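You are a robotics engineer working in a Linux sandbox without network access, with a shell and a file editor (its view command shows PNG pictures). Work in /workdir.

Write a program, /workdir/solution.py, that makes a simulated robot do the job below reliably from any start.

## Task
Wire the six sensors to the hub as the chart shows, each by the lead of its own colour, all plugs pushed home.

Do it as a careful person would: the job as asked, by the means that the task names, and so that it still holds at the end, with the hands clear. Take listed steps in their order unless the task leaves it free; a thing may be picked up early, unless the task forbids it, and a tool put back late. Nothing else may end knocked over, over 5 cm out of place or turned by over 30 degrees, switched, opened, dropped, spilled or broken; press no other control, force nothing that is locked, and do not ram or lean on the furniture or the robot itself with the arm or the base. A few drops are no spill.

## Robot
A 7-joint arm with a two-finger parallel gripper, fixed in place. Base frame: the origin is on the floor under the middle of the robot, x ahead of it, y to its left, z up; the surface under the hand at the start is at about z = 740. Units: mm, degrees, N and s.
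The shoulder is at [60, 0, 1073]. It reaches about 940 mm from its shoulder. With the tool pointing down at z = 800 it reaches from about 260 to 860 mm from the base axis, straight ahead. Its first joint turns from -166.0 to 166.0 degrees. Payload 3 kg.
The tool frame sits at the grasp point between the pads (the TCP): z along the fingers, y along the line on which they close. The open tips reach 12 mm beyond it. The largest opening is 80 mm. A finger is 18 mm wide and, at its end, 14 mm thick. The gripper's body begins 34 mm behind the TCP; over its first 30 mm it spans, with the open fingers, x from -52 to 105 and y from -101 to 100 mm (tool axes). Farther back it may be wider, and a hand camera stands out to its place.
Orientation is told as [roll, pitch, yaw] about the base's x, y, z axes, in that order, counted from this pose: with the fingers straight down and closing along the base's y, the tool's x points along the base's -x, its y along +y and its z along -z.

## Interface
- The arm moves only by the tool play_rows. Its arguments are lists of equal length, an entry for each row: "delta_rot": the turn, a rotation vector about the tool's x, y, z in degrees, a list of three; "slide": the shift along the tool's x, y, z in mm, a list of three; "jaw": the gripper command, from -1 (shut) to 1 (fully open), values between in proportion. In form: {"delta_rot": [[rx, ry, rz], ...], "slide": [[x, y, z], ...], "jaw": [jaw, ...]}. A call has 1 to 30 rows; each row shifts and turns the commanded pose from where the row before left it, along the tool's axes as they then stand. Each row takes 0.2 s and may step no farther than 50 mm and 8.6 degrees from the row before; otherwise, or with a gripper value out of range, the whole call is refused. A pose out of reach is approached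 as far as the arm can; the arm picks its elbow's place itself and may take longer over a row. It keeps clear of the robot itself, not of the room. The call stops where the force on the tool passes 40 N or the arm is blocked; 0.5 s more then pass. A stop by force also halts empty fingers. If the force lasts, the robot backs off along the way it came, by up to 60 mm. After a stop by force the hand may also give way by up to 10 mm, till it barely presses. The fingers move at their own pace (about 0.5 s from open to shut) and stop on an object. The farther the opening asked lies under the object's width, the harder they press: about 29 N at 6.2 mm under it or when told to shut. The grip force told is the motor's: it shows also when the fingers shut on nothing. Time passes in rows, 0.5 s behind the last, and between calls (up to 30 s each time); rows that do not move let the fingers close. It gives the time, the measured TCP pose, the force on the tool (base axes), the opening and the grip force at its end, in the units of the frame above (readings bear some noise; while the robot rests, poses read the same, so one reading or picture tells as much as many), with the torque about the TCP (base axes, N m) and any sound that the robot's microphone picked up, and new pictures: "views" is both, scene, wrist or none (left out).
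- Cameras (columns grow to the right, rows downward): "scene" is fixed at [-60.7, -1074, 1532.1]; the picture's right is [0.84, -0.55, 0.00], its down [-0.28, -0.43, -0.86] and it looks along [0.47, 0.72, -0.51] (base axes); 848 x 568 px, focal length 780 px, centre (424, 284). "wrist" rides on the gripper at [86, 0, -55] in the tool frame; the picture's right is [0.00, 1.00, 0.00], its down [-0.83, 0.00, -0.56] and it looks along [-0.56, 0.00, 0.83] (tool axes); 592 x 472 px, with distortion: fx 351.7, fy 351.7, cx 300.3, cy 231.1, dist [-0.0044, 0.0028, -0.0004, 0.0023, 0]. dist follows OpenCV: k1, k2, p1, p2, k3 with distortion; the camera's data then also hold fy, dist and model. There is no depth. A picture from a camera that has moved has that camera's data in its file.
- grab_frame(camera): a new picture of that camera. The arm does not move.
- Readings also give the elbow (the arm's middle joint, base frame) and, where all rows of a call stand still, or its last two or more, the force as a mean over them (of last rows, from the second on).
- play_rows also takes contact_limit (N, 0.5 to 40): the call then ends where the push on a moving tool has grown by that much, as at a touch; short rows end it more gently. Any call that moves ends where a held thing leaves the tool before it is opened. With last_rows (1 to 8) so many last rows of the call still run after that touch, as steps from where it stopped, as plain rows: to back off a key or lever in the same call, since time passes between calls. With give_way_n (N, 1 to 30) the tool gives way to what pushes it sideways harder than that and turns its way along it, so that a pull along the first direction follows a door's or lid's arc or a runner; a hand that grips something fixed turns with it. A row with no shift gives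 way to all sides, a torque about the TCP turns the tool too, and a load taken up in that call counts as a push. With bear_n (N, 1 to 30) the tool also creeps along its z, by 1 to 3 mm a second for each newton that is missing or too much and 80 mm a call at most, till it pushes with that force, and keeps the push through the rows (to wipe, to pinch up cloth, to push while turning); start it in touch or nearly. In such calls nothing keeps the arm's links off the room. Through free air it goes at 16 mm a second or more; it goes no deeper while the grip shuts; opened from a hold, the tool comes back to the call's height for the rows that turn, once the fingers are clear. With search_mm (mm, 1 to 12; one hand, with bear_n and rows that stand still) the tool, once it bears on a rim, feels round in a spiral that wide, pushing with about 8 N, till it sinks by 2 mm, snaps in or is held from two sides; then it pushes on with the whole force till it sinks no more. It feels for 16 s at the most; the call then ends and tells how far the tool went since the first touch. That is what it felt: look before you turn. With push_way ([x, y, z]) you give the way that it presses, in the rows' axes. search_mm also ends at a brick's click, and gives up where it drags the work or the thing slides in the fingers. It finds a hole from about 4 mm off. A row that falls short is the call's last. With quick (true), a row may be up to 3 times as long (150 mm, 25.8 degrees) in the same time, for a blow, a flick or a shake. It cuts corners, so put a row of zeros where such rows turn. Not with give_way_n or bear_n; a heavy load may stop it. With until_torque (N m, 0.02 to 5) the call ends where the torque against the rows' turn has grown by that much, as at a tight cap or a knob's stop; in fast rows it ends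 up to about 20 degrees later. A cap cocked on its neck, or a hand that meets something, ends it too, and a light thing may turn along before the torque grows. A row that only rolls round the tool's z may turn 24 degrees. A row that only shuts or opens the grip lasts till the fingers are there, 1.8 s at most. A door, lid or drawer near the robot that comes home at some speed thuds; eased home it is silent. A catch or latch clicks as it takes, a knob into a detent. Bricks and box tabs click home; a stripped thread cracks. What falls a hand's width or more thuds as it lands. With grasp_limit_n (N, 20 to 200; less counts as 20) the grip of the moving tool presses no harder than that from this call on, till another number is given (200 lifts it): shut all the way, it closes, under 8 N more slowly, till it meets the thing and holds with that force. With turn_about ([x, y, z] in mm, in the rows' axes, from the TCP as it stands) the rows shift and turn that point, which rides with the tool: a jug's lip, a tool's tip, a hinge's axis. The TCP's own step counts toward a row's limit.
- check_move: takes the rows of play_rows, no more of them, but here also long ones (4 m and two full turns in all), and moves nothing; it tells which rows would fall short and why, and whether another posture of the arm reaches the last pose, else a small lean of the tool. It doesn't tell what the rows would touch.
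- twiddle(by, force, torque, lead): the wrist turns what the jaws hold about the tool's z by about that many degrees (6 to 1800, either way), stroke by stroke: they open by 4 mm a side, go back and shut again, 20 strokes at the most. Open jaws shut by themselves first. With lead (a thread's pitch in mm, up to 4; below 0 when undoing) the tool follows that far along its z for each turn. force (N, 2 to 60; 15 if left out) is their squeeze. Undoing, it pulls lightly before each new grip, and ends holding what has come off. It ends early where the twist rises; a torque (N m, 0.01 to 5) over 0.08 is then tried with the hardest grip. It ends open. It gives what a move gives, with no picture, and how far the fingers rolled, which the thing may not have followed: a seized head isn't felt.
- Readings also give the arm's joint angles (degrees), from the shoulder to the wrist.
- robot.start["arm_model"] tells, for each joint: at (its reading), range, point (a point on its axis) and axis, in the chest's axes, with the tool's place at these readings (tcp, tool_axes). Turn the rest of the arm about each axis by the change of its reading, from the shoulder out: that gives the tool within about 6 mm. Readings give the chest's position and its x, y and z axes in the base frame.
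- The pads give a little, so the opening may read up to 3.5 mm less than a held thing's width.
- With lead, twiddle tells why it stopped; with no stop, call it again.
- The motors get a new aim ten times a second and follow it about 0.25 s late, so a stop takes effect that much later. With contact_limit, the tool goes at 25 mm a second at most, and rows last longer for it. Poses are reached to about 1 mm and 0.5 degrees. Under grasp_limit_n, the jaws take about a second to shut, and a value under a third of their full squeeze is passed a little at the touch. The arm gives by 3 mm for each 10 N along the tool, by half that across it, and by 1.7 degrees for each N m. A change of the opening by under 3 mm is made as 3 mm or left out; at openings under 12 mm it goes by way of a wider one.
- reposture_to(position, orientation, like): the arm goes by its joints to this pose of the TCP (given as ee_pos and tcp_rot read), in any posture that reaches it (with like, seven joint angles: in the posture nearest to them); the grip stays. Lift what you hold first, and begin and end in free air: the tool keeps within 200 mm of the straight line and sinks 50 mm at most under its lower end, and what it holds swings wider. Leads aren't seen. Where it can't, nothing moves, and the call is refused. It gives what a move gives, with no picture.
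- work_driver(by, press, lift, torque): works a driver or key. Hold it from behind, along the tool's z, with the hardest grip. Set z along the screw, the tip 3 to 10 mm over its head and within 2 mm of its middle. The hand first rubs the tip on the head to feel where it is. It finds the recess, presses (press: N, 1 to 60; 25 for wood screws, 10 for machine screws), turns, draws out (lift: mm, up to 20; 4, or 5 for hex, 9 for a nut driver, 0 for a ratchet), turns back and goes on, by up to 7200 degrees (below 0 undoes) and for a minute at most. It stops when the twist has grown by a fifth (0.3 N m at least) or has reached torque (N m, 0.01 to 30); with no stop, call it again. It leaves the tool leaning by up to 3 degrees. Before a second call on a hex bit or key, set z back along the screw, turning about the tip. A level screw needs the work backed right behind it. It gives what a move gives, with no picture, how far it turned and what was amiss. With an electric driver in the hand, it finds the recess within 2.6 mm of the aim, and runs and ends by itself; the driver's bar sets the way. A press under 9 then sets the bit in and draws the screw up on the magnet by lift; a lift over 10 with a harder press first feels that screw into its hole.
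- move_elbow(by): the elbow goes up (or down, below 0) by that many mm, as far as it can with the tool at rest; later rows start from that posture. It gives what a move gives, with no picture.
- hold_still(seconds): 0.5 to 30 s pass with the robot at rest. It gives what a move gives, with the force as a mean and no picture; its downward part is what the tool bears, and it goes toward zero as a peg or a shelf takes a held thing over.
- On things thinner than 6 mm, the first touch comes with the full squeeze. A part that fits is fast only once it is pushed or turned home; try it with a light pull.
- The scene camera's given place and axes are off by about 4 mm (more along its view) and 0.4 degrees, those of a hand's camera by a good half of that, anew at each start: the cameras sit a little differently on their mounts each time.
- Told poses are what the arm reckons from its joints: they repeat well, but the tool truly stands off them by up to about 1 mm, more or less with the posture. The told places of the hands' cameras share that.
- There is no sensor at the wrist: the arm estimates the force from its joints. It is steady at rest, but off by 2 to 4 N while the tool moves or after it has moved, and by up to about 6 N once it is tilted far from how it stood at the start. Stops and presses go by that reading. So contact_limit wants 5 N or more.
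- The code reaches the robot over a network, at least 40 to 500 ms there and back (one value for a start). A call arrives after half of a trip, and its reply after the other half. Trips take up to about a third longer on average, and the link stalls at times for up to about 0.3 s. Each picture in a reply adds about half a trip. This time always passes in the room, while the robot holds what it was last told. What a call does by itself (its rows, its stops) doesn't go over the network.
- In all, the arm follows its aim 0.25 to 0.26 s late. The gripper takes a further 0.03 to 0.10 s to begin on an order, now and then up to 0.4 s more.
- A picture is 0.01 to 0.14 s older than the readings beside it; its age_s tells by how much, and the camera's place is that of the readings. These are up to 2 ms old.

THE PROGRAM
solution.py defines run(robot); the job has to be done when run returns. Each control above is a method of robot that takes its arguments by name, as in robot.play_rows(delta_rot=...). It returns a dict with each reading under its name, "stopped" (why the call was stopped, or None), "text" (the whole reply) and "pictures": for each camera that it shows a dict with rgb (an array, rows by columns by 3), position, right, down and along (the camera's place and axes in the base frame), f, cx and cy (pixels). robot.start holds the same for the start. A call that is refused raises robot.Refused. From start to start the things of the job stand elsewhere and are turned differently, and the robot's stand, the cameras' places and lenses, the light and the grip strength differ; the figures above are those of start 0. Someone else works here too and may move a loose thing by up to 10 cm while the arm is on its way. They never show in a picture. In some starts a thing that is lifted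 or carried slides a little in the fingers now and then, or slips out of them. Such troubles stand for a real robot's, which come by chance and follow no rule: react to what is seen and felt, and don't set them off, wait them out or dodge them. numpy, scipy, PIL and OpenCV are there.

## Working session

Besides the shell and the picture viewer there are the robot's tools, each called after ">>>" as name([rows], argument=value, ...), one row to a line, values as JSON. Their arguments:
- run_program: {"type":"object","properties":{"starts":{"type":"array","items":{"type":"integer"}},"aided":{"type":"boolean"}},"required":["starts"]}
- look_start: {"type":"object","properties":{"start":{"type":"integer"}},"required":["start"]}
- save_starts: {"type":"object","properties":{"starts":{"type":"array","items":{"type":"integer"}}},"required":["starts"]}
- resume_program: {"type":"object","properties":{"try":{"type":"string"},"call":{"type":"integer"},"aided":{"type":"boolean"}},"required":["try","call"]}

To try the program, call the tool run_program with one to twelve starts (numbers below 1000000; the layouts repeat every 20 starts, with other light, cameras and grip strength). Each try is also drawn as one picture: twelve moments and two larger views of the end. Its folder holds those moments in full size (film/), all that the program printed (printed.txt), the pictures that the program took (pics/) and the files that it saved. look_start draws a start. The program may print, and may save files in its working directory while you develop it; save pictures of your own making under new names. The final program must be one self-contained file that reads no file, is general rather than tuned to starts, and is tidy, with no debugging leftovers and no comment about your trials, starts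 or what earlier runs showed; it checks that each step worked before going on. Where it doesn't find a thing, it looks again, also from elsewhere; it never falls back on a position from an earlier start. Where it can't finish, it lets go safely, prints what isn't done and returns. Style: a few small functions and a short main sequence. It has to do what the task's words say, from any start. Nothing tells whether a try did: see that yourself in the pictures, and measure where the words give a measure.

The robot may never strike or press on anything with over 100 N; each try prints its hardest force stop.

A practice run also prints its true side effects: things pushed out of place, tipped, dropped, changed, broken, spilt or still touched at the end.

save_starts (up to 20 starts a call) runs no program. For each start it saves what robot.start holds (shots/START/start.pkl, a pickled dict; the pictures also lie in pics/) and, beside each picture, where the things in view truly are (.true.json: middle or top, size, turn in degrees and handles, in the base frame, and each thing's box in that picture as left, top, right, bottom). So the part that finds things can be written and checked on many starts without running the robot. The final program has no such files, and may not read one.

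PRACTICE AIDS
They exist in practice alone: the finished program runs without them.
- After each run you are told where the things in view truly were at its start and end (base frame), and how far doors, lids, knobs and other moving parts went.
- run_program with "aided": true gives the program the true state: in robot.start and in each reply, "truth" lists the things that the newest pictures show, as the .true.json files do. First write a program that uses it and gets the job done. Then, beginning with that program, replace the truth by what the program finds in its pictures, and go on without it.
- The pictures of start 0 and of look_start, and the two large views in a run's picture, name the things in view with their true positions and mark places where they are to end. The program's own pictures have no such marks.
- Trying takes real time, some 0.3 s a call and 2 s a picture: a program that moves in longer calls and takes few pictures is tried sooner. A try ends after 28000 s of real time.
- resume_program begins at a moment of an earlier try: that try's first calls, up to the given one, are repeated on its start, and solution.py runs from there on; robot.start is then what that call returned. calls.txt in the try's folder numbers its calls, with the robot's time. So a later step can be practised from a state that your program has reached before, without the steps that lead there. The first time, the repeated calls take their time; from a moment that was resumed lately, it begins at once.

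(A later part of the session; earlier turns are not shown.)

>>> run_program(starts=[20100,30103,40107,50112,60114,70115,80118,90119,100121,110126,120130,130137])

```text
start 20100: the program ran to its end; ended at 998 s after 323 calls; force stops 0; side effects: none; picture: runs/021_start20100/film.png
truly, at the start (base frame, mm): blue lead middle [507.0, 26.0, 743.0]; blue plug middle [599.0, 115.0, 747.0], turned -60.0 degrees; blue plug middle [631.0, 59.0, 747.0], turned -60.0 degrees; green lead middle [573.0, 248.0, 743.0]; green plug middle [701.0, 234.0, 747.0], turned -111.0 degrees; green plug middle [678.0, 174.0, 747.0], turned -111.0 degrees; red lead middle [519.0, -87.0, 743.0]; red plug middle [611.0, 2.0, 747.0], turned -60.0 degrees; red plug middle [643.0, -54.0, 747.0], turned -60.0 degrees; yellow lead middle [541.0, -448.0, 744.0]; yellow plug middle [667.0, -472.0, 747.0], turned -113.0 degrees; yellow plug middle [639.0, -530.0, 747.0], turned -115.0 degrees; white lead middle [517.0, -252.0, 743.0]; white plug middle [627.0, -187.0, 747.0], turned -74.0 degrees; white plug middle [645.0, -248.0, 747.0], turned -74.0 degrees; orange lead middle [566.0, -371.0, 745.0]
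truly, at the end (base frame, mm): blue lead middle [607.0, 75.0, 792.0]; blue plug middle [709.0, -62.0, 782.0], turned 89.0 degrees; blue plug middle [709.0, 215.0, 782.0], turned 90.0 degrees; green lead middle [639.0, -2.0, 780.0]; green plug middle [709.0, 135.0, 782.0], turned -89.0 degrees; green plug middle [709.0, -139.0, 782.0], turned -90.0 degrees; red lead middle [601.0, 40.0, 777.0]; red plug middle [709.0, 55.0, 782.0], turned -90.0 degrees; red plug middle [709.0, -25.0, 782.0], turned -90.0 degrees; yellow lead middle [599.0, -265.0, 765.0]; yellow plug middle [709.0, -215.0, 782.0], turned -90.0 degrees; yellow plug middle [709.0, -295.0, 782.0], turned -90.0 degrees; white lead middle [606.0, -240.0, 772.0]; white plug middle [709.0, -101.0, 782.0], turned -90.0 degrees; white plug middle [709.0, -375.0, 782.0], turned -90.0 degrees; orange lead middle [609.0, -314.0, 765.0]
All six sensors are wired.

start 30103: the program ran to its end; ended at 728 s after 262 calls; force stops 0; side effects: none; picture: runs/021_start30103/film.png
truly, at the start (base frame, mm): blue lead middle [450.0, 312.0, 743.0]; blue plug middle [496.0, 431.0, 747.0], turned -35.0 degrees; blue plug middle [548.0, 394.0, 747.0], turned -35.0 degrees; green lead middle [327.0, 330.0, 743.0]; green plug middle [323.0, 458.0, 747.0], turned -13.0 degrees; green plug middle [386.0, 444.0, 747.0], turned -13.0 degrees; red lead middle [504.0, 213.0, 745.0]; red plug middle [588.0, 310.0, 747.0], turned -56.0 degrees; red plug middle [624.0, 257.0, 748.0], turned -56.0 degrees; yellow lead middle [778.0, -22.0, 743.0]; yellow plug middle [854.0, 80.0, 747.0], turned -52.0 degrees; yellow plug middle [895.0, 31.0, 747.0], turned -51.0 degrees; white lead middle [566.0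, 188.0, 743.0]; white plug middle [682.0, 241.0, 747.0], turned -80.0 degrees; white plug middle [694.0, 178.0, 747.0], turned -80.0 degrees; orange lead middle [658.0, -29.0, 743.0]
truly, at the end (base frame, mm): blue lead middle [483.0, 379.0, 761.0]; blue plug middle [455.0, 547.0, 782.0], turned -45.0 degrees; blue plug middle [652.0, 351.0, 782.0], turned -45.0 degrees; green lead middle [552.0, 338.0, 774.0]; green plug middle [512.0, 490.0, 782.0], turned -45.0 degrees; green plug middle [705.0, 297.0, 782.0], turned -45.0 degrees; red lead middle [539.0, 306.0, 764.0]; red plug middle [568.0, 434.0, 782.0], turned -44.0 degrees; red plug middle [625.0, 377.0, 782.0], turned -45.0 degrees; yellow lead middle [706.0, 134.0, 768.0]; yellow plug middle [759.0, 243.0, 782.0], turned -51.0 degrees; yellow plug middle [816.0, 187.0, 782.0], turned -45.0 degrees; white lead middle [703.0, 154.0, 773.0]; white plug middle [679.0, 324.0, 782.0], turned -45.0 degrees; white plug middle [872.0, 130.0, 782.0], turned -45.0 degrees; orange lead middle [761.0, 101.0, 761.0]
All six sensors are wired.

start 40107: the program ran to its end; ended at 703 s after 262 calls; force stops 0; side effects: none; picture: runs/021_start40107/film.png
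truly, at the start (base frame, mm): blue lead middle [352.0, 253.0, 743.0]; blue plug middle [412.0, 366.0, 747.0], turned -42.0 degrees; blue plug middle [460.0, 322.0, 747.0], turned -42.0 degrees; green lead middle [328.0, 411.0, 743.0]; green plug middle [367.0, 534.0, 747.0], turned -32.0 degrees; green plug middle [421.0, 500.0, 747.0], turned -32.0 degrees; red lead middle [468.0, 215.0, 743.0]; red plug middle [523.0, 331.0, 747.0], turned -40.0 degrees; red plug middle [572.0, 290.0, 747.0], turned -40.0 degrees; yellow lead middle [774.0, -101.0, 743.0]; yellow plug middle [795.0, 25.0, 747.0], turned -24.0 degrees; yellow plug middle [854.0, -1.0, 747.0], turned -24.0 degrees; white lead middle [568.0, 125.0, 743.0]; white plug middle [640.0, 231.0, 747.0], turned -49.0 degrees; white plug middle [682.0, 183.0, 747.0], turned -49.0 degrees; orange lead middle [558.0, 15.0, 743.0]
truly, at the end (base frame, mm): blue lead middle [448.0, 341.0, 765.0]; blue plug middle [420.0, 512.0, 781.0], turned -45.0 degrees; blue plug middle [616.0, 315.0, 782.0], turned -45.0 degrees; green lead middle [524.0, 308.0, 774.0]; green plug middle [477.0, 455.0, 782.0], turned -44.0 degrees; green plug middle [670.0, 262.0, 782.0], turned -46.0 degrees; red lead middle [470.0, 291.0, 759.0]; red plug middle [533.0, 399.0, 782.0], turned -45.0 degrees; red plug middle [590.0, 342.0, 782.0], turned -45.0 degrees; yellow lead middle [668.0, 101.0, 770.0]; yellow plug middle [724.0, 208.0, 782.0], turned -46.0 degrees; yellow plug middle [780.0, 151.0, 782.0], turned -45.0 degrees; white lead middle [669.0, 121.0, 759.0]; white plug middle [643.0, 288.0, 781.0], turned -44.0 degrees; white plug middle [837.0, 95.0, 782.0], turned -45.0 degrees; orange lead middle [724.0, 67.0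, 763.0]
All six sensors are wired.

start 50112: the program ran to its end; ended at 816 s after 299 calls; force stops 0; side effects: none; picture: runs/021_start50112/film.png
truly, at the start (base frame, mm): blue lead middle [304.0, 321.0, 743.0]; blue plug middle [395.0, 411.0, 747.0], turned -60.0 degrees; blue plug middle [428.0, 356.0, 747.0], turned -60.0 degrees; green lead middle [274.0, 431.0, 743.0]; green plug middle [332.0, 545.0, 747.0], turned -41.0 degrees; green plug middle [380.0, 503.0, 747.0], turned -41.0 degrees; red lead middle [474.0, 252.0, 743.0]; red plug middle [563.0, 344.0, 747.0], turned -58.0 degrees; red plug middle [596.0, 290.0, 747.0], turned -58.0 degrees; yellow lead middle [670.0, -96.0, 743.0]; yellow plug middle [740.0, 11.0, 747.0], turned -48.0 degrees; yellow plug middle [783.0, -36.0, 747.0], turned -48.0 degrees; white lead middle [521.0, 91.0, 743.0]; white plug middle [579.0, 205.0, 747.0], turned -41.0 degrees; white plug middle [627.0, 162.0, 747.0], turned -41.0 degrees; orange lead middle [623.0, 69.0, 743.0]
truly, at the end (base frame, mm): blue lead middle [429.0, 376.0, 772.0]; blue plug middle [581.0, 350.0, 781.0], turned 139.0 degrees; blue plug middle [385.0, 547.0, 782.0], turned -45.0 degrees; green lead middle [487.0, 343.0, 774.0]; green plug middle [441.0, 490.0, 782.0], turned -44.0 degrees; green plug middle [635.0, 297.0, 782.0], turned -45.0 degrees; red lead middle [440.0, 320.0, 759.0]; red plug middle [498.0, 434.0, 781.0], turned -45.0 degrees; red plug middle [554.0, 377.0, 782.0], turned -45.0 degrees; yellow lead middle [618.0, 165.0, 769.0]; yellow plug middle [689.0, 243.0, 782.0], turned -45.0 degrees; yellow plug middle [745.0, 187.0, 782.0], turned -45.0 degrees; white lead middle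 [633.0, 156.0, 761.0]; white plug middle [608.0, 324.0, 782.0], turned -45.0 degrees; white plug middle [802.0, 130.0, 782.0], turned -45.0 degrees; orange lead middle [690.0, 101.0, 761.0]
Trying again: the blue plug was not caught squarely.
All six sensors are wired.

start 60114: the program ran to its end; ended at 868 s after 332 calls; force stops 0; side effects: none; picture: runs/021_start60114/film.png
truly, at the start (base frame, mm): blue lead middle [443.0, 361.0, 743.0]; blue plug middle [476.0, 484.0, 747.0], turned -29.0 degrees; blue plug middle [532.0, 453.0, 747.0], turned -29.0 degrees; green lead middle [277.0, 291.0, 741.0]; green plug middle [327.0, 409.0, 747.0], turned -38.0 degrees; green plug middle [378.0, 370.0, 747.0], turned -38.0 degrees; red lead middle [520.0, 213.0, 743.0]; red plug middle [553.0, 336.0, 747.0], turned -30.0 degrees; red plug middle [609.0, 305.0, 747.0], turned -30.0 degrees; yellow lead middle [803.0, -53.0, 743.0]; yellow plug middle [825.0, 73.0, 747.0], turned -24.0 degrees; yellow plug middle [883.0, 47.0, 747.0], turned -24.0 degrees; white lead middle [574.0, 131.0, 743.0]; white plug middle [644.0, 239.0, 747.0], turned -48.0 degrees; white plug middle [687.0, 191.0, 747.0], turned -48.0 degrees; orange lead middle [710.0, 94.0, 743.0]
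truly, at the end (base frame, mm): blue lead middle [448.0, 414.0, 761.0]; blue plug middle [420.0, 582.0, 782.0], turned -45.0 degrees; blue plug middle [616.0, 386.0, 782.0], turned -45.0 degrees; green lead middle [517.0, 382.0, 777.0]; green plug middle [670.0, 332.0, 782.0], turned -45.0 degrees; green plug middle [476.0, 526.0, 782.0], turned -45.0 degrees; red lead middle [478.0, 353.0, 761.0]; red plug middle [533.0, 469.0, 782.0], turned -45.0 degrees; red plug middle [590.0, 413.0, 782.0], turned -45.0 degrees; yellow lead middle [663.0, 167.0, 761.0]; yellow plug middle [724.0, 278.0, 782.0], turned -45.0 degrees; yellow plug middle [780.0, 222.0, 782.0], turned -45.0 degrees; white lead middle [667.0, 190.0, 767.0]; white plug middle [643.0, 359.0, 782.0], turned -45.0 degrees; white plug middle [837.0, 165.0, 782.0], turned -45.0 degrees; orange lead middle [726.0, 136.0, 761.0]
Trying again: the green plug did not click home.
All six sensors are wired.

start 70115: the program ran to its end; ended at 732 s after 280 calls; force stops 0; side effects: none; picture: runs/021_start70115/film.png
truly, at the start (base frame, mm): blue lead middle [360.0, 383.0, 743.0]; blue plug middle [441.0, 482.0, 747.0], turned -54.0 degrees; blue plug middle [479.0, 431.0, 747.0], turned -54.0 degrees; green lead middle [288.0, 600.0, 743.0]; green plug middle [362.0, 705.0, 747.0], turned -49.0 degrees; green plug middle [404.0, 657.0, 747.0], turned -49.0 degrees; red lead middle [484.0, 401.0, 743.0]; red plug middle [521.0, 526.0, 747.0], turned -64.0 degrees; red plug middle [549.0, 468.0, 747.0], turned -64.0 degrees; yellow lead middle [701.0, 83.0, 745.0]; yellow plug middle [802.0, 156.0, 747.0], turned -66.0 degrees; yellow plug middle [830.0, 99.0, 747.0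], turned -69.0 degrees; white lead middle [555.0, 186.0, 743.0]; white plug middle [567.0, 313.0, 747.0], turned -18.0 degrees; white plug middle [628.0, 293.0, 747.0], turned -18.0 degrees; orange lead middle [608.0, 110.0, 744.0]
truly, at the end (base frame, mm): blue lead middle [448.0, 484.0, 761.0]; blue plug middle [420.0, 653.0, 782.0], turned -45.0 degrees; blue plug middle [616.0, 457.0, 782.0], turned -45.0 degrees; green lead middle [527.0, 450.0, 773.0]; green plug middle [477.0, 596.0, 782.0], turned -44.0 degrees; green plug middle [670.0, 403.0, 782.0], turned -45.0 degrees; red lead middle [539.0, 407.0, 759.0]; red plug middle [533.0, 540.0, 781.0], turned -45.0 degrees; red plug middle [589.0, 483.0, 782.0], turned -45.0 degrees; yellow lead middle [735.0, 221.0, 773.0]; yellow plug middle [725.0, 348.0, 782.0], turned -42.0 degrees; yellow plug middle [780.0, 293.0, 782.0], turned -45.0 degrees; white lead middle [668.0, 267.0, 761.0]; white plug middle [643.0, 430.0, 781.0], turned -45.0 degrees; white plug middle [837.0, 236.0, 782.0], turned -45.0 degrees; orange lead middle [726.0, 214.0, 762.0]
All six sensors are wired.

start 80118: the program ran to its end; ended at 810 s after 316 calls; force stops 0; side effects: none; picture: runs/021_start80118/film.png
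truly, at the start (base frame, mm): blue lead middle [272.0, 334.0, 743.0]; blue plug middle [349.0, 436.0, 747.0], turned -51.0 degrees; blue plug middle [389.0, 386.0, 747.0], turned -51.0 degrees; green lead middle [144.0, 399.0, 743.0]; green plug middle [240.0, 483.0, 747.0], turned -63.0 degrees; green plug middle [269.0, 426.0, 747.0], turned -63.0 degrees; red lead middle [380.0, 248.0, 743.0]; red plug middle [430.0, 366.0, 747.0], turned -37.0 degrees; red plug middle [481.0, 328.0, 747.0], turned -37.0 degrees; yellow lead middle [601.0, -6.0, 743.0]; yellow plug middle [717.0, 47.0, 747.0], turned -80.0 degrees; yellow plug middle [728.0, -16.0, 747.0], turned -80.0 degrees; white lead middle [580.0, 140.0, 744.0]; white plug middle [587.0, 268.0, 747.0], turned -17.0 degrees; white plug middle [649.0, 249.0, 747.0], turned -19.0 degrees; orange lead middle [540.0, 108.0, 745.0]
truly, at the end (base frame, mm): blue lead middle [376.0, 413.0, 765.0]; blue plug middle [349.0, 582.0, 782.0], turned -45.0 degrees; blue plug middle [546.0, 386.0, 782.0], turned -46.0 degrees; green lead middle [430.0, 357.0, 767.0]; green plug middle [406.0, 526.0, 782.0], turned -45.0 degrees; green plug middle [599.0, 332.0, 782.0], turned -45.0 degrees; red lead middle [398.0, 363.0, 760.0]; red plug middle [462.0, 469.0, 782.0], turned -45.0 degrees; red plug middle [519.0, 413.0, 782.0], turned -45.0 degrees; yellow lead middle [589.0, 171.0, 761.0]; yellow plug middle [653.0, 278.0, 782.0], turned -45.0 degrees; yellow plug middle [710.0, 222.0, 782.0], turned -45.0 degrees; white lead middle [597.0, 192.0, 759.0]; white plug middle [573.0, 359.0, 781.0], turned -45.0 degrees; white plug middle [766.0, 165.0, 781.0], turned -44.0 degrees; orange lead middle [671.0, 155.0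, 770.0]
Trying again: the arm fell short.
All six sensors are wired.

start 90119: the program ran to its end; ended at 772 s after 262 calls; force stops 0; side effects: none; picture: runs/021_start90119/film.png
truly, at the start (base frame, mm): blue lead middle [356.0, 323.0, 743.0]; blue plug middle [402.0, 442.0, 747.0], turned -36.0 degrees; blue plug middle [454.0, 405.0, 747.0], turned -36.0 degrees; green lead middle [244.0, 472.0, 743.0]; green plug middle [307.0, 584.0, 747.0], turned -44.0 degrees; green plug middle [353.0, 540.0, 747.0], turned -44.0 degrees; red lead middle [429.0, 259.0, 743.0]; red plug middle [504.0, 363.0, 747.0], turned -50.0 degrees; red plug middle [544.0, 314.0, 747.0], turned -50.0 degrees; yellow lead middle [691.0, -72.0, 743.0]; yellow plug middle [751.0, 41.0, 747.0], turned -42.0 degrees; yellow plug middle [799.0, -2.0, 747.0], turned -42.0 degrees; white lead middle [526.0, 201.0, 743.0]; white plug middle [620.0, 289.0, 747.0], turned -61.0 degrees; white plug middle [651.0, 233.0, 747.0], turned -61.0 degrees; orange lead middle [512.0, 32.0, 743.0]
truly, at the end (base frame, mm): blue lead middle [377.0, 413.0, 762.0]; blue plug middle [349.0, 582.0, 782.0], turned -44.0 degrees; blue plug middle [546.0, 386.0, 782.0], turned -45.0 degrees; green lead middle [471.0, 372.0, 775.0]; green plug middle [406.0, 526.0, 782.0], turned -44.0 degrees; green plug middle [599.0, 332.0, 782.0], turned -47.0 degrees; red lead middle [405.0, 355.0, 760.0]; red plug middle [462.0, 469.0, 782.0], turned -45.0 degrees; red plug middle [519.0, 413.0, 782.0], turned -45.0 degrees; yellow lead middle [598.0, 172.0, 769.0]; yellow plug middle [653.0, 278.0, 782.0], turned -45.0 degrees; yellow plug middle [710.0, 222.0, 782.0], turned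 -45.0 degrees; white lead middle [600.0, 191.0, 758.0]; white plug middle [573.0, 359.0, 782.0], turned -45.0 degrees; white plug middle [766.0, 165.0, 782.0], turned -45.0 degrees; orange lead middle [654.0, 138.0, 763.0]
All six sensors are wired.

start 100121: the program ran to its end; ended at 827 s after 299 calls; force stops 0; side effects: none; picture: runs/021_start100121/film.png
truly, at the start (base frame, mm): blue lead middle [238.0, 359.0, 745.0]; blue plug middle [350.0, 417.0, 748.0], turned -76.0 degrees; blue plug middle [369.0, 355.0, 747.0], turned -74.0 degrees; green lead middle [268.0, 445.0, 743.0]; green plug middle [303.0, 568.0, 747.0], turned -30.0 degrees; green plug middle [358.0, 537.0, 747.0], turned -32.0 degrees; red lead middle [387.0, 307.0, 744.0]; red plug middle [451.0, 421.0, 747.0], turned -42.0 degrees; red plug middle [495.0, 372.0, 747.0], turned -45.0 degrees; yellow lead middle [754.0, -17.0, 743.0]; yellow plug middle [749.0, 111.0, 747.0], turned -12.0 degrees; yellow plug middle [811.0, 98.0, 747.0], turned -12.0 degrees; white lead middle [444.0, 254.0, 745.0]; white plug middle [549.0, 329.0, 747.0], turned -65.0 degrees; white plug middle [571.0, 268.0, 747.0], turned -70.0 degrees; orange lead middle [576.0, 122.0, 743.0]
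truly, at the end (base frame, mm): blue lead middle [377.0, 412.0, 762.0]; blue plug middle [349.0, 582.0, 782.0], turned -45.0 degrees; blue plug middle [546.0, 386.0, 781.0], turned -45.0 degrees; green lead middle [455.0, 380.0, 774.0]; green plug middle [406.0, 526.0, 782.0], turned -44.0 degrees; green plug middle [599.0, 332.0, 782.0], turned -45.0 degrees; red lead middle [406.0, 355.0, 760.0]; red plug middle [462.0, 469.0, 782.0], turned -45.0 degrees; red plug middle [519.0, 413.0, 782.0], turned -45.0 degrees; yellow lead middle [599.0, 173.0, 766.0]; yellow plug middle [653.0, 278.0, 781.0], turned -44.0 degrees; yellow plug middle [710.0, 222.0, 782.0], turned -45.0 degrees; white lead middle [593.0, 200.0, 761.0]; white plug middle [573.0, 359.0, 782.0], turned -45.0 degrees; white plug middle [766.0, 165.0, 782.0], turned -45.0 degrees; orange lead middle [656.0, 137.0, 761.0]
All six sensors are wired.

start 110126: the program ran to its end; ended at 997 s after 321 calls; force stops 0; side effects: none; picture: runs/021_start110126/film.png
truly, at the start (base frame, mm): blue lead middle [257.0, 280.0, 744.0]; blue plug middle [328.0, 388.0, 747.0], turned -45.0 degrees; blue plug middle [370.0, 338.0, 747.0], turned -48.0 degrees; green lead middle [269.0, 362.0, 746.0]; green plug middle [337.0, 469.0, 748.0], turned -44.0 degrees; green plug middle [385.0, 424.0, 748.0], turned -48.0 degrees; red lead middle [337.0, 399.0, 743.0]; red plug middle [450.0, 459.0, 747.0], turned -77.0 degrees; red plug middle [466.0, 397.0, 747.0], turned -76.0 degrees; yellow lead middle [666.0, -69.0, 743.0]; yellow plug middle [723.0, 45.0, 747.0], turned -41.0 degrees; yellow plug middle [771.0, 3.0, 747.0], turned -41.0 degrees; white lead middle [469.0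, 135.0, 743.0]; white plug middle [498.0, 260.0, 747.0], turned -27.0 degrees; white plug middle [555.0, 230.0, 747.0], turned -27.0 degrees; orange lead middle [625.0, 101.0, 743.0]
truly, at the end (base frame, mm): blue lead middle [376.0, 416.0, 761.0]; blue plug middle [349.0, 582.0, 782.0], turned -45.0 degrees; blue plug middle [546.0, 386.0, 782.0], turned -45.0 degrees; green lead middle [430.0, 358.0, 764.0]; green plug middle [406.0, 526.0, 782.0], turned -45.0 degrees; green plug middle [599.0, 332.0, 782.0], turned -46.0 degrees; red lead middle [398.0, 404.0, 767.0]; red plug middle [462.0, 469.0, 782.0], turned 135.0 degrees; red plug middle [519.0, 413.0, 782.0], turned -45.0 degrees; yellow lead middle [583.0, 198.0, 765.0]; yellow plug middle [653.0, 278.0, 782.0], turned -45.0 degrees; yellow plug middle [710.0, 222.0, 782.0], turned -45.0 degrees; white lead middle [598.0, 191.0, 761.0]; white plug middle [573.0, 359.0, 781.0], turned -45.0 degrees; white plug middle [766.0, 165.0, 782.0], turned -45.0 degrees; orange lead middle [654.0, 137.0, 761.0]
Trying again: the orange plug did not click home.
All six sensors are wired.

start 120130: the program ran to its end; ended at 914 s after 308 calls; force stops 0; side effects: none; picture: runs/021_start120130/film.png
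truly, at the start (base frame, mm): blue lead middle [344.0, 289.0, 743.0]; blue plug middle [414.0, 396.0, 747.0], turned -48.0 degrees; blue plug middle [457.0, 348.0, 747.0], turned -48.0 degrees; green lead middle [271.0, 481.0, 743.0]; green plug middle [382.0, 544.0, 747.0], turned -75.0 degrees; green plug middle [399.0, 483.0, 747.0], turned -75.0 degrees; red lead middle [439.0, 164.0, 744.0]; red plug middle [488.0, 283.0, 747.0], turned -38.0 degrees; red plug middle [540.0, 242.0, 747.0], turned -39.0 degrees; yellow lead middle [752.0, -78.0, 743.0]; yellow plug middle [788.0, 45.0, 747.0], turned -31.0 degrees; yellow plug middle [843.0, 12.0, 747.0], turned -31.0 degrees; white lead middle [522.0, 206.0, 743.0]; white plug middle [612.0, 302.0, 747.0], turned -58.0 degrees; white plug middle [641.0, 244.0, 747.0], turned -54.0 degrees; orange lead middle [606.0, 26.0, 743.0]
truly, at the end (base frame, mm): blue lead middle [413.0, 378.0, 763.0]; blue plug middle [385.0, 547.0, 782.0], turned -45.0 degrees; blue plug middle [581.0, 351.0, 782.0], turned -45.0 degrees; green lead middle [466.0, 321.0, 768.0]; green plug middle [441.0, 491.0, 782.0], turned -45.0 degrees; green plug middle [635.0, 297.0, 782.0], turned -45.0 degrees; red lead middle [446.0, 315.0, 759.0]; red plug middle [498.0, 434.0, 782.0], turned -45.0 degrees; red plug middle [554.0, 377.0, 782.0], turned -45.0 degrees; yellow lead middle [635.0, 134.0, 772.0]; yellow plug middle [689.0, 243.0, 782.0], turned 146.0 degrees; yellow plug middle [745.0, 187.0, 782.0], turned -45.0 degrees; white lead middle [633.0, 156.0, 762.0]; white plug middle [608.0, 324.0, 782.0], turned -45.0 degrees; white plug middle [802.0, 130.0, 782.0], turned -45.0 degrees; orange lead middle [692.0, 99.0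, 760.0]
Trying again: the green plug was not caught squarely.
All six sensors are wired.

start 130137: the program ran to its end; ended at 1112 s after 366 calls; force stops 0; side effects: none; picture: runs/021_start130137/film.png
truly, at the start (base frame, mm): blue lead middle [397.0, 326.0, 743.0]; blue plug middle [439.0, 447.0, 747.0], turned -34.0 degrees; blue plug middle [492.0, 411.0, 747.0], turned -34.0 degrees; green lead middle [174.0, 393.0, 743.0]; green plug middle [295.0, 436.0, 747.0], turned -85.0 degrees; green plug middle [301.0, 372.0, 747.0], turned -85.0 degrees; red lead middle [458.0, 144.0, 748.0]; red plug middle [503.0, 267.0, 748.0], turned -27.0 degrees; red plug middle [543.0, 232.0, 749.0], turned -34.0 degrees; yellow lead middle [588.0, -90.0, 741.0]; yellow plug middle [629.0, 31.0, 747.0], turned -34.0 degrees; yellow plug middle [682.0, -4.0, 747.0], turned -34.0 degrees; white lead middle [518.0, 220.0, 744.0]; white plug middle [588.0, 330.0, 747.0], turned -46.0 degrees; white plug middle [628.0, 281.0, 747.0], turned -50.0 degrees; orange lead middle [534.0, 151.0, 744.0]
truly, at the end (base frame, mm): blue lead middle [412.0, 379.0, 762.0]; blue plug middle [385.0, 547.0, 782.0], turned -45.0 degrees; blue plug middle [581.0, 351.0, 782.0], turned -45.0 degrees; green lead middle [466.0, 323.0, 764.0]; green plug middle [441.0, 490.0, 782.0], turned -45.0 degrees; green plug middle [635.0, 297.0, 782.0], turned -45.0 degrees; red lead middle [460.0, 316.0, 765.0]; red plug middle [498.0, 434.0, 782.0], turned 135.0 degrees; red plug middle [554.0, 377.0, 782.0], turned 135.0 degrees; yellow lead middle [635.0, 124.0, 762.0]; yellow plug middle [689.0, 243.0, 782.0], turned -45.0 degrees; yellow plug middle [745.0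, 186.0, 782.0], turned -45.0 degrees; white lead middle [637.0, 152.0, 763.0]; white plug middle [608.0, 324.0, 782.0], turned -45.0 degrees; white plug middle [802.0, 130.0, 782.0], turned -45.0 degrees; orange lead middle [689.0, 103.0, 761.0]
Trying again: no loose plug is in sight.
Trying again: no loose plug is in sight.
All six sensors are wired.
```

```bash
cd /workdir && md5sum solution.py runs/021_start120130/solution.py && ls runs/021_start120130 && ls runs/021_start120130/pics | wc -l && ls runs/021_start120130/pics | tail -14; tail -12 runs/021_start120130/calls.txt | cut -c1-220
```

```text
576fd721a06107c219c1669e3091c818  solution.py
576fd721a06107c219c1669e3091c818  runs/021_start120130/solution.py
calls.txt
film
film.png
pics
printed.txt
solution.py
304
344_wrist.json
344_wrist.png
352_wrist.json
352_wrist.png
353_wrist.json
353_wrist.png
354_wrist.json
354_wrist.png
355_wrist.json
355_wrist.png
356_wrist.json
356_wrist.png
357_wrist.json
357_wrist.png
297 892.3 s play_rows
298 893.2 s play_rows
299 894.4 s play_rows
300 896.7 s play_rows
301 899.2 s play_rows
302 901.8 s play_rows
303 903.9 s play_rows
304 905.9 s play_rows
305 908.1 s play_rows
306 910.5 s play_rows
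307 912.2 s play_rows
308 913.8 s play_rows
```

View /workdir/runs/021_start120130/film.png

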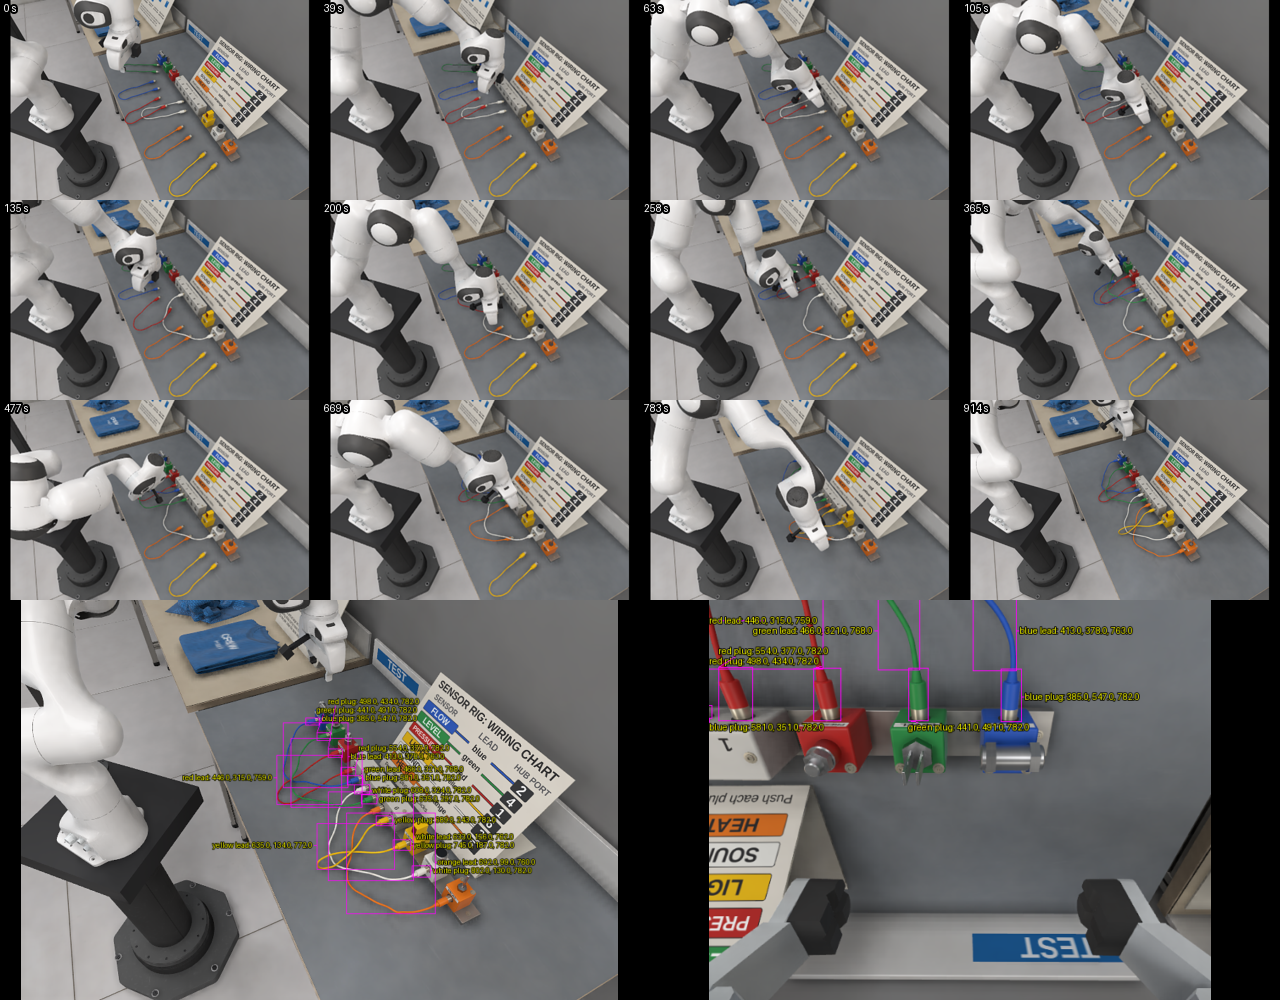

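```bash
cd /workdir && cat > dev/final_sheet.py <<'EOF'
import sys, glob, cv2, numpy as np
run = sys.argv[1]
dirs = sorted(glob.glob(f'runs/{run}_start*'), key=lambda d: int(d.split('start')[1]))
rows, charts = [], []
for d in dirs:
    pics = sorted(glob.glob(d + '/pics/*_wrist.png'), key=lambda f: int(f.split('/')[-1].split('_')[0]))
    ims = [cv2.imread(f) for f in pics[-6:]]
    row = np.hstack([im[190:330, 175:425] for im in ims])
    cv2.putText(row, d.split('start')[1], (2, 134), 0, 0.5, (0, 255, 255), 1)
    rows.append(row)
    c = cv2.resize(cv2.imread(pics[8])[:330], None, fx=0.64, fy=0.64, interpolation=cv2.INTER_AREA)
    cv2.putText(c, d.split('start')[1], (2, 205), 0, 0.5, (0, 255, 255), 1)
    charts.append(c)
cv2.imwrite('v/end_a.png', np.vstack(rows[:6])); cv2.imwrite('v/end_b.png', np.vstack(rows[6:]))
cv2.imwrite('v/end_c.png', np.vstack([np.hstack(charts[i:i + 4]) for i in range(0, 12, 4)]))
EOF
python3 dev/final_sheet.py 021; ls runs/021_start120130/pics | grep png | head -14
```

```text
000_scene.png
000_wrist.png
001_wrist.png
002_wrist.png
004_wrist.png
005_wrist.png
007_wrist.png
008_wrist.png
010_wrist.png
011_wrist.png
013_wrist.png
014_wrist.png
016_wrist.png
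017_wrist.png
```

View /workdir/v/end_b.png

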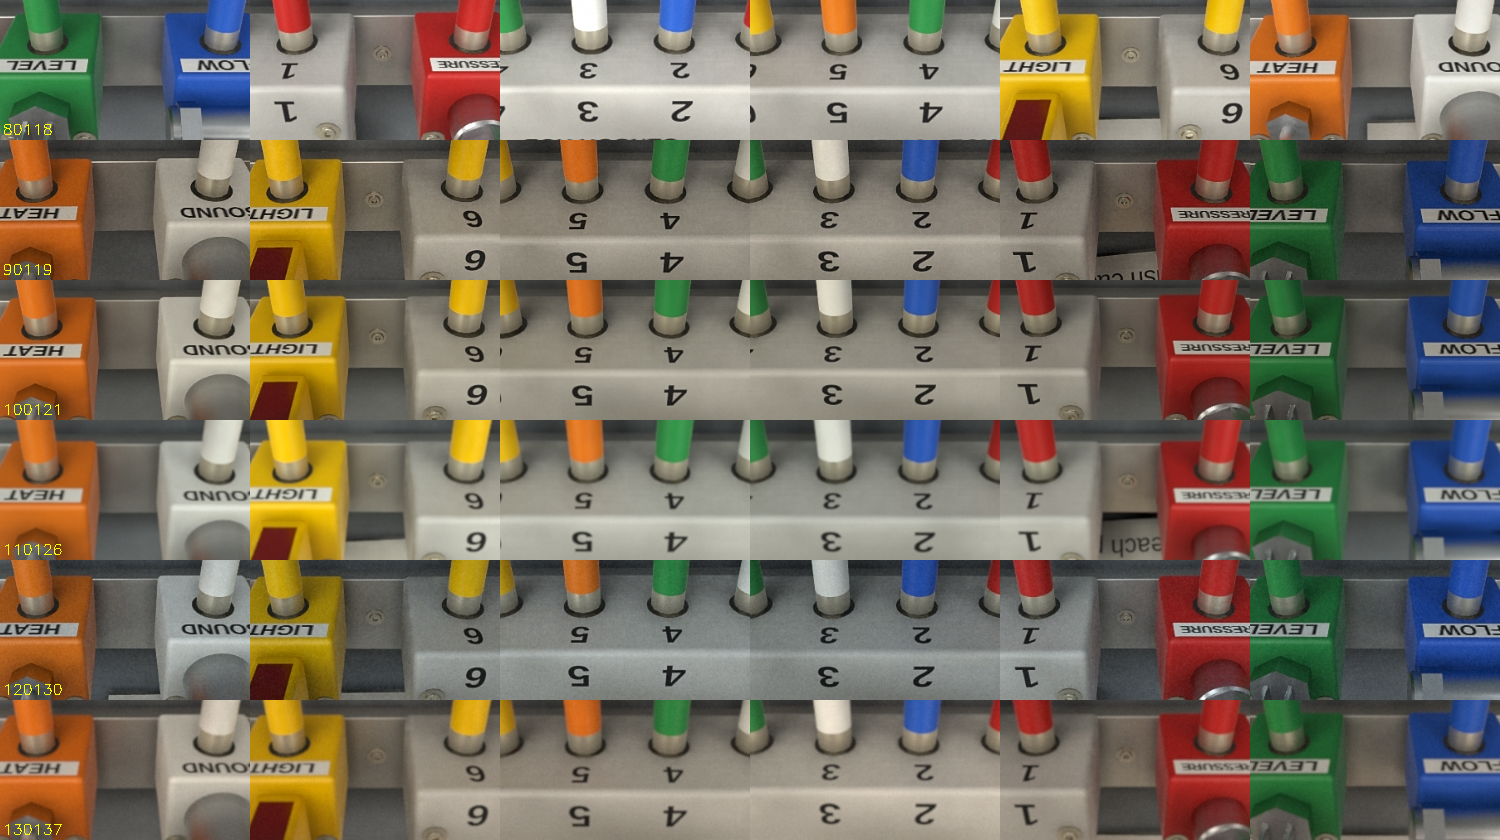

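View /workdir/v/end_a.png

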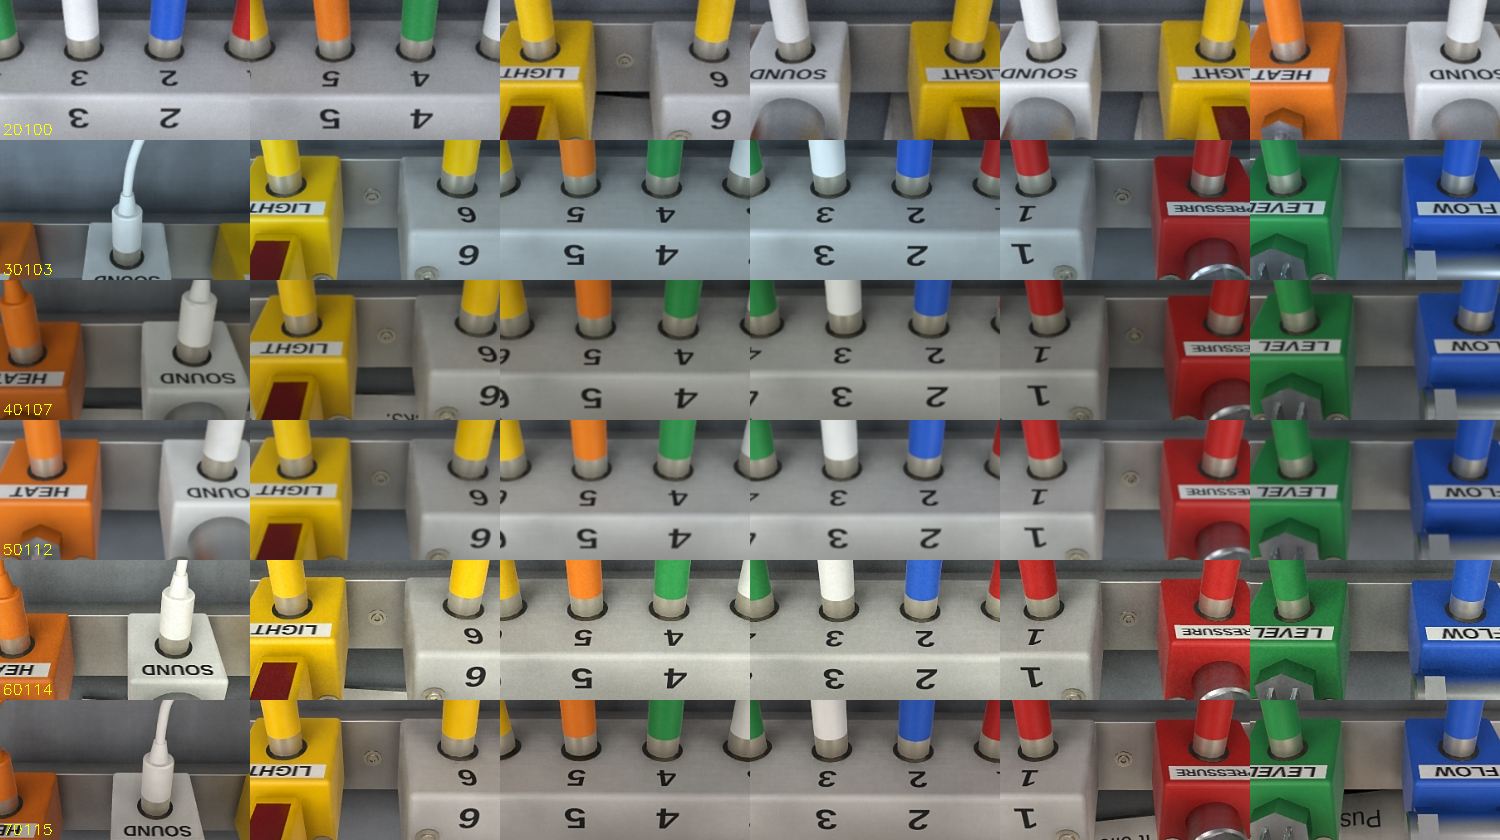

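View /workdir/v/end_c.png

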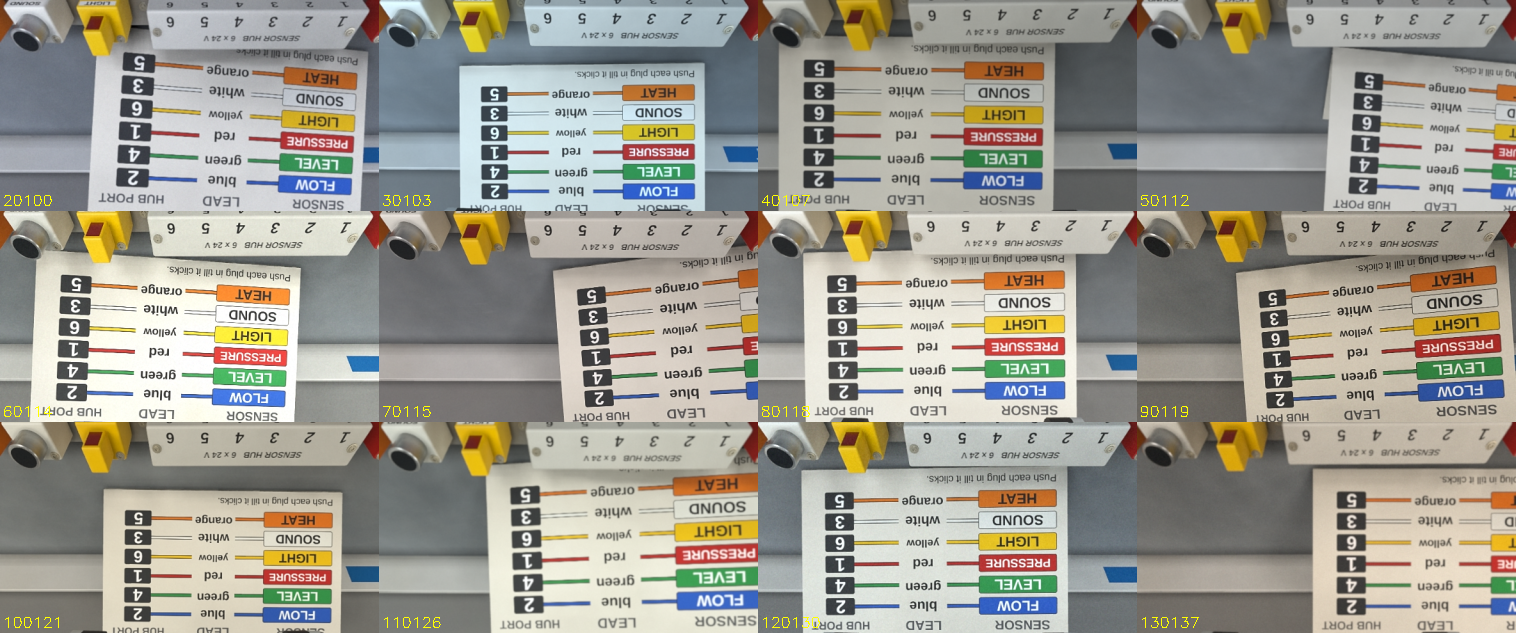

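```bash
cd /workdir && python3 - <<'EOF'
import glob, cv2, numpy as np
ims=[]
for s in (30103,60114,70115):
    pics = sorted(glob.glob(f'runs/021_start{s}/pics/*_wrist.png'), key=lambda f: int(f.split('/')[-1].split('_')[0]))
    im=cv2.resize(cv2.imread(pics[-6])[160:360,110:400],None,fx=1.75,fy=1.75,interpolation=cv2.INTER_CUBIC)
    cv2.putText(im,str(s),(4,20),0,0.7,(0,255,255),2); ims.append(im)
cv2.imwrite('v/end_d.png',np.hstack(ims))
EOF
cat runs/021_start*/calls.txt | awk '{$1="";$2="";$3=""; print}' | sort | uniq -c; cat runs/021_start*/printed.txt | sort | uniq -c; echo "logged batch 020:"; grep -h -o "thud[a-z]*" runs/020_start*/log.txt | wc -l; for s in 110 116 117; do echo "-- $s"; grep -n "pop\|AFRESH" runs/020_start$s/log.txt | cut -c1-170; done; md5sum solution.py
```

```text
   3626    play_rows
      4    reposture_to
     12 All six sensors are wired.
      2 Trying again: no loose plug is in sight.
      1 Trying again: the arm fell short.
      1 Trying again: the blue plug was not caught squarely.
      1 Trying again: the green plug did not click home.
      1 Trying again: the green plug was not caught squarely.
      1 Trying again: the orange plug did not click home.
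logged batch 020:
0
-- 110
85:[147 t382]     play goal [-16.3 333.5  50.9  -0.   19.    0. ] off [-5.   0.5  0.1 -0.1 -0.3 -0.2] F [-16.1 -10.6   3.7] w 13.9  pop, snap elb 1229  
-- 116
150:[242 t816] AFRESH red 175
153:[246 t834]     play goal [-46.   95.   45.6  -0.1  19.   -0. ] off [ 0.5 -0.1  0.  -0.  -0.  -0.2] F [ 0.6  1.4 -0.2] w 14.0  pop elb 1242  
-- 117
106:[200 t592] AFRESH white -255
109:[204 t606]     play goal [-46.5  19.2  45.3  -0.   18.9  -0. ] off [ 0.1 -0.7 -0.1 -0.1  0.  -0.1] F [ 3.  -1.8  0.1] w 14.0  pop elb 1278  
205:[377 t1112] AFRESH red 175
208:[381 t1122]     play goal [-46.1  95.   45.3   0.1  18.9   0. ] off [-0.2 -0.4 -0.   0.  -0.   0. ] F [ 3.1 -1.  -0.7] w 14.0  pop elb 1257  [-99.0, -43.7, 140.9, 119
218:[406 t1193] AFRESH red 175
222:[410 t1206]     play goal [-46.5  95.2  45.9   0.1  19.    0. ] off [ 1.3 -0.2  0.1  0.1  0.2  0.1] F [ 2.8 -0.5  0.2] w 13.8  pop elb 1253  [-97.0, -44.9, 138.5, 119
576fd721a06107c219c1669e3091c818  solution.py
```

View /workdir/v/end_d.png

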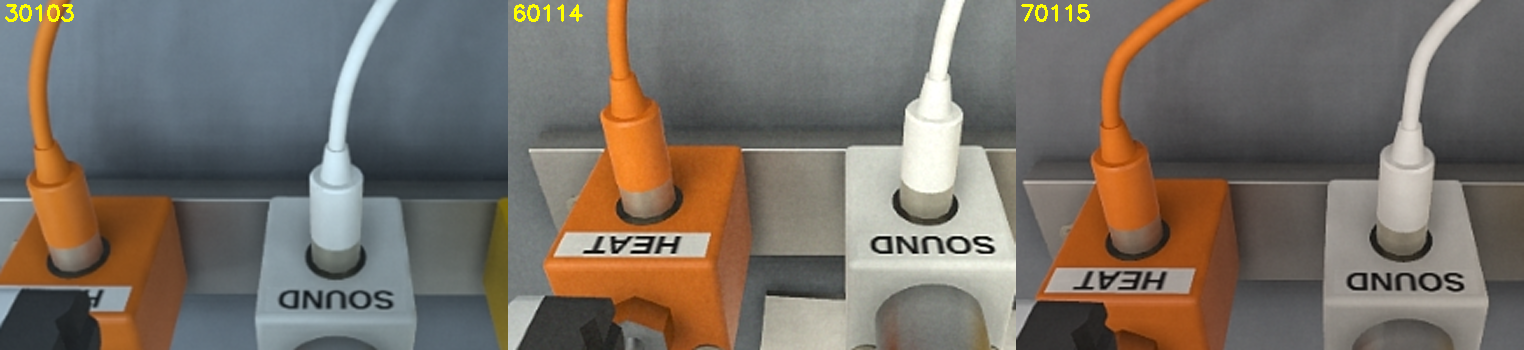

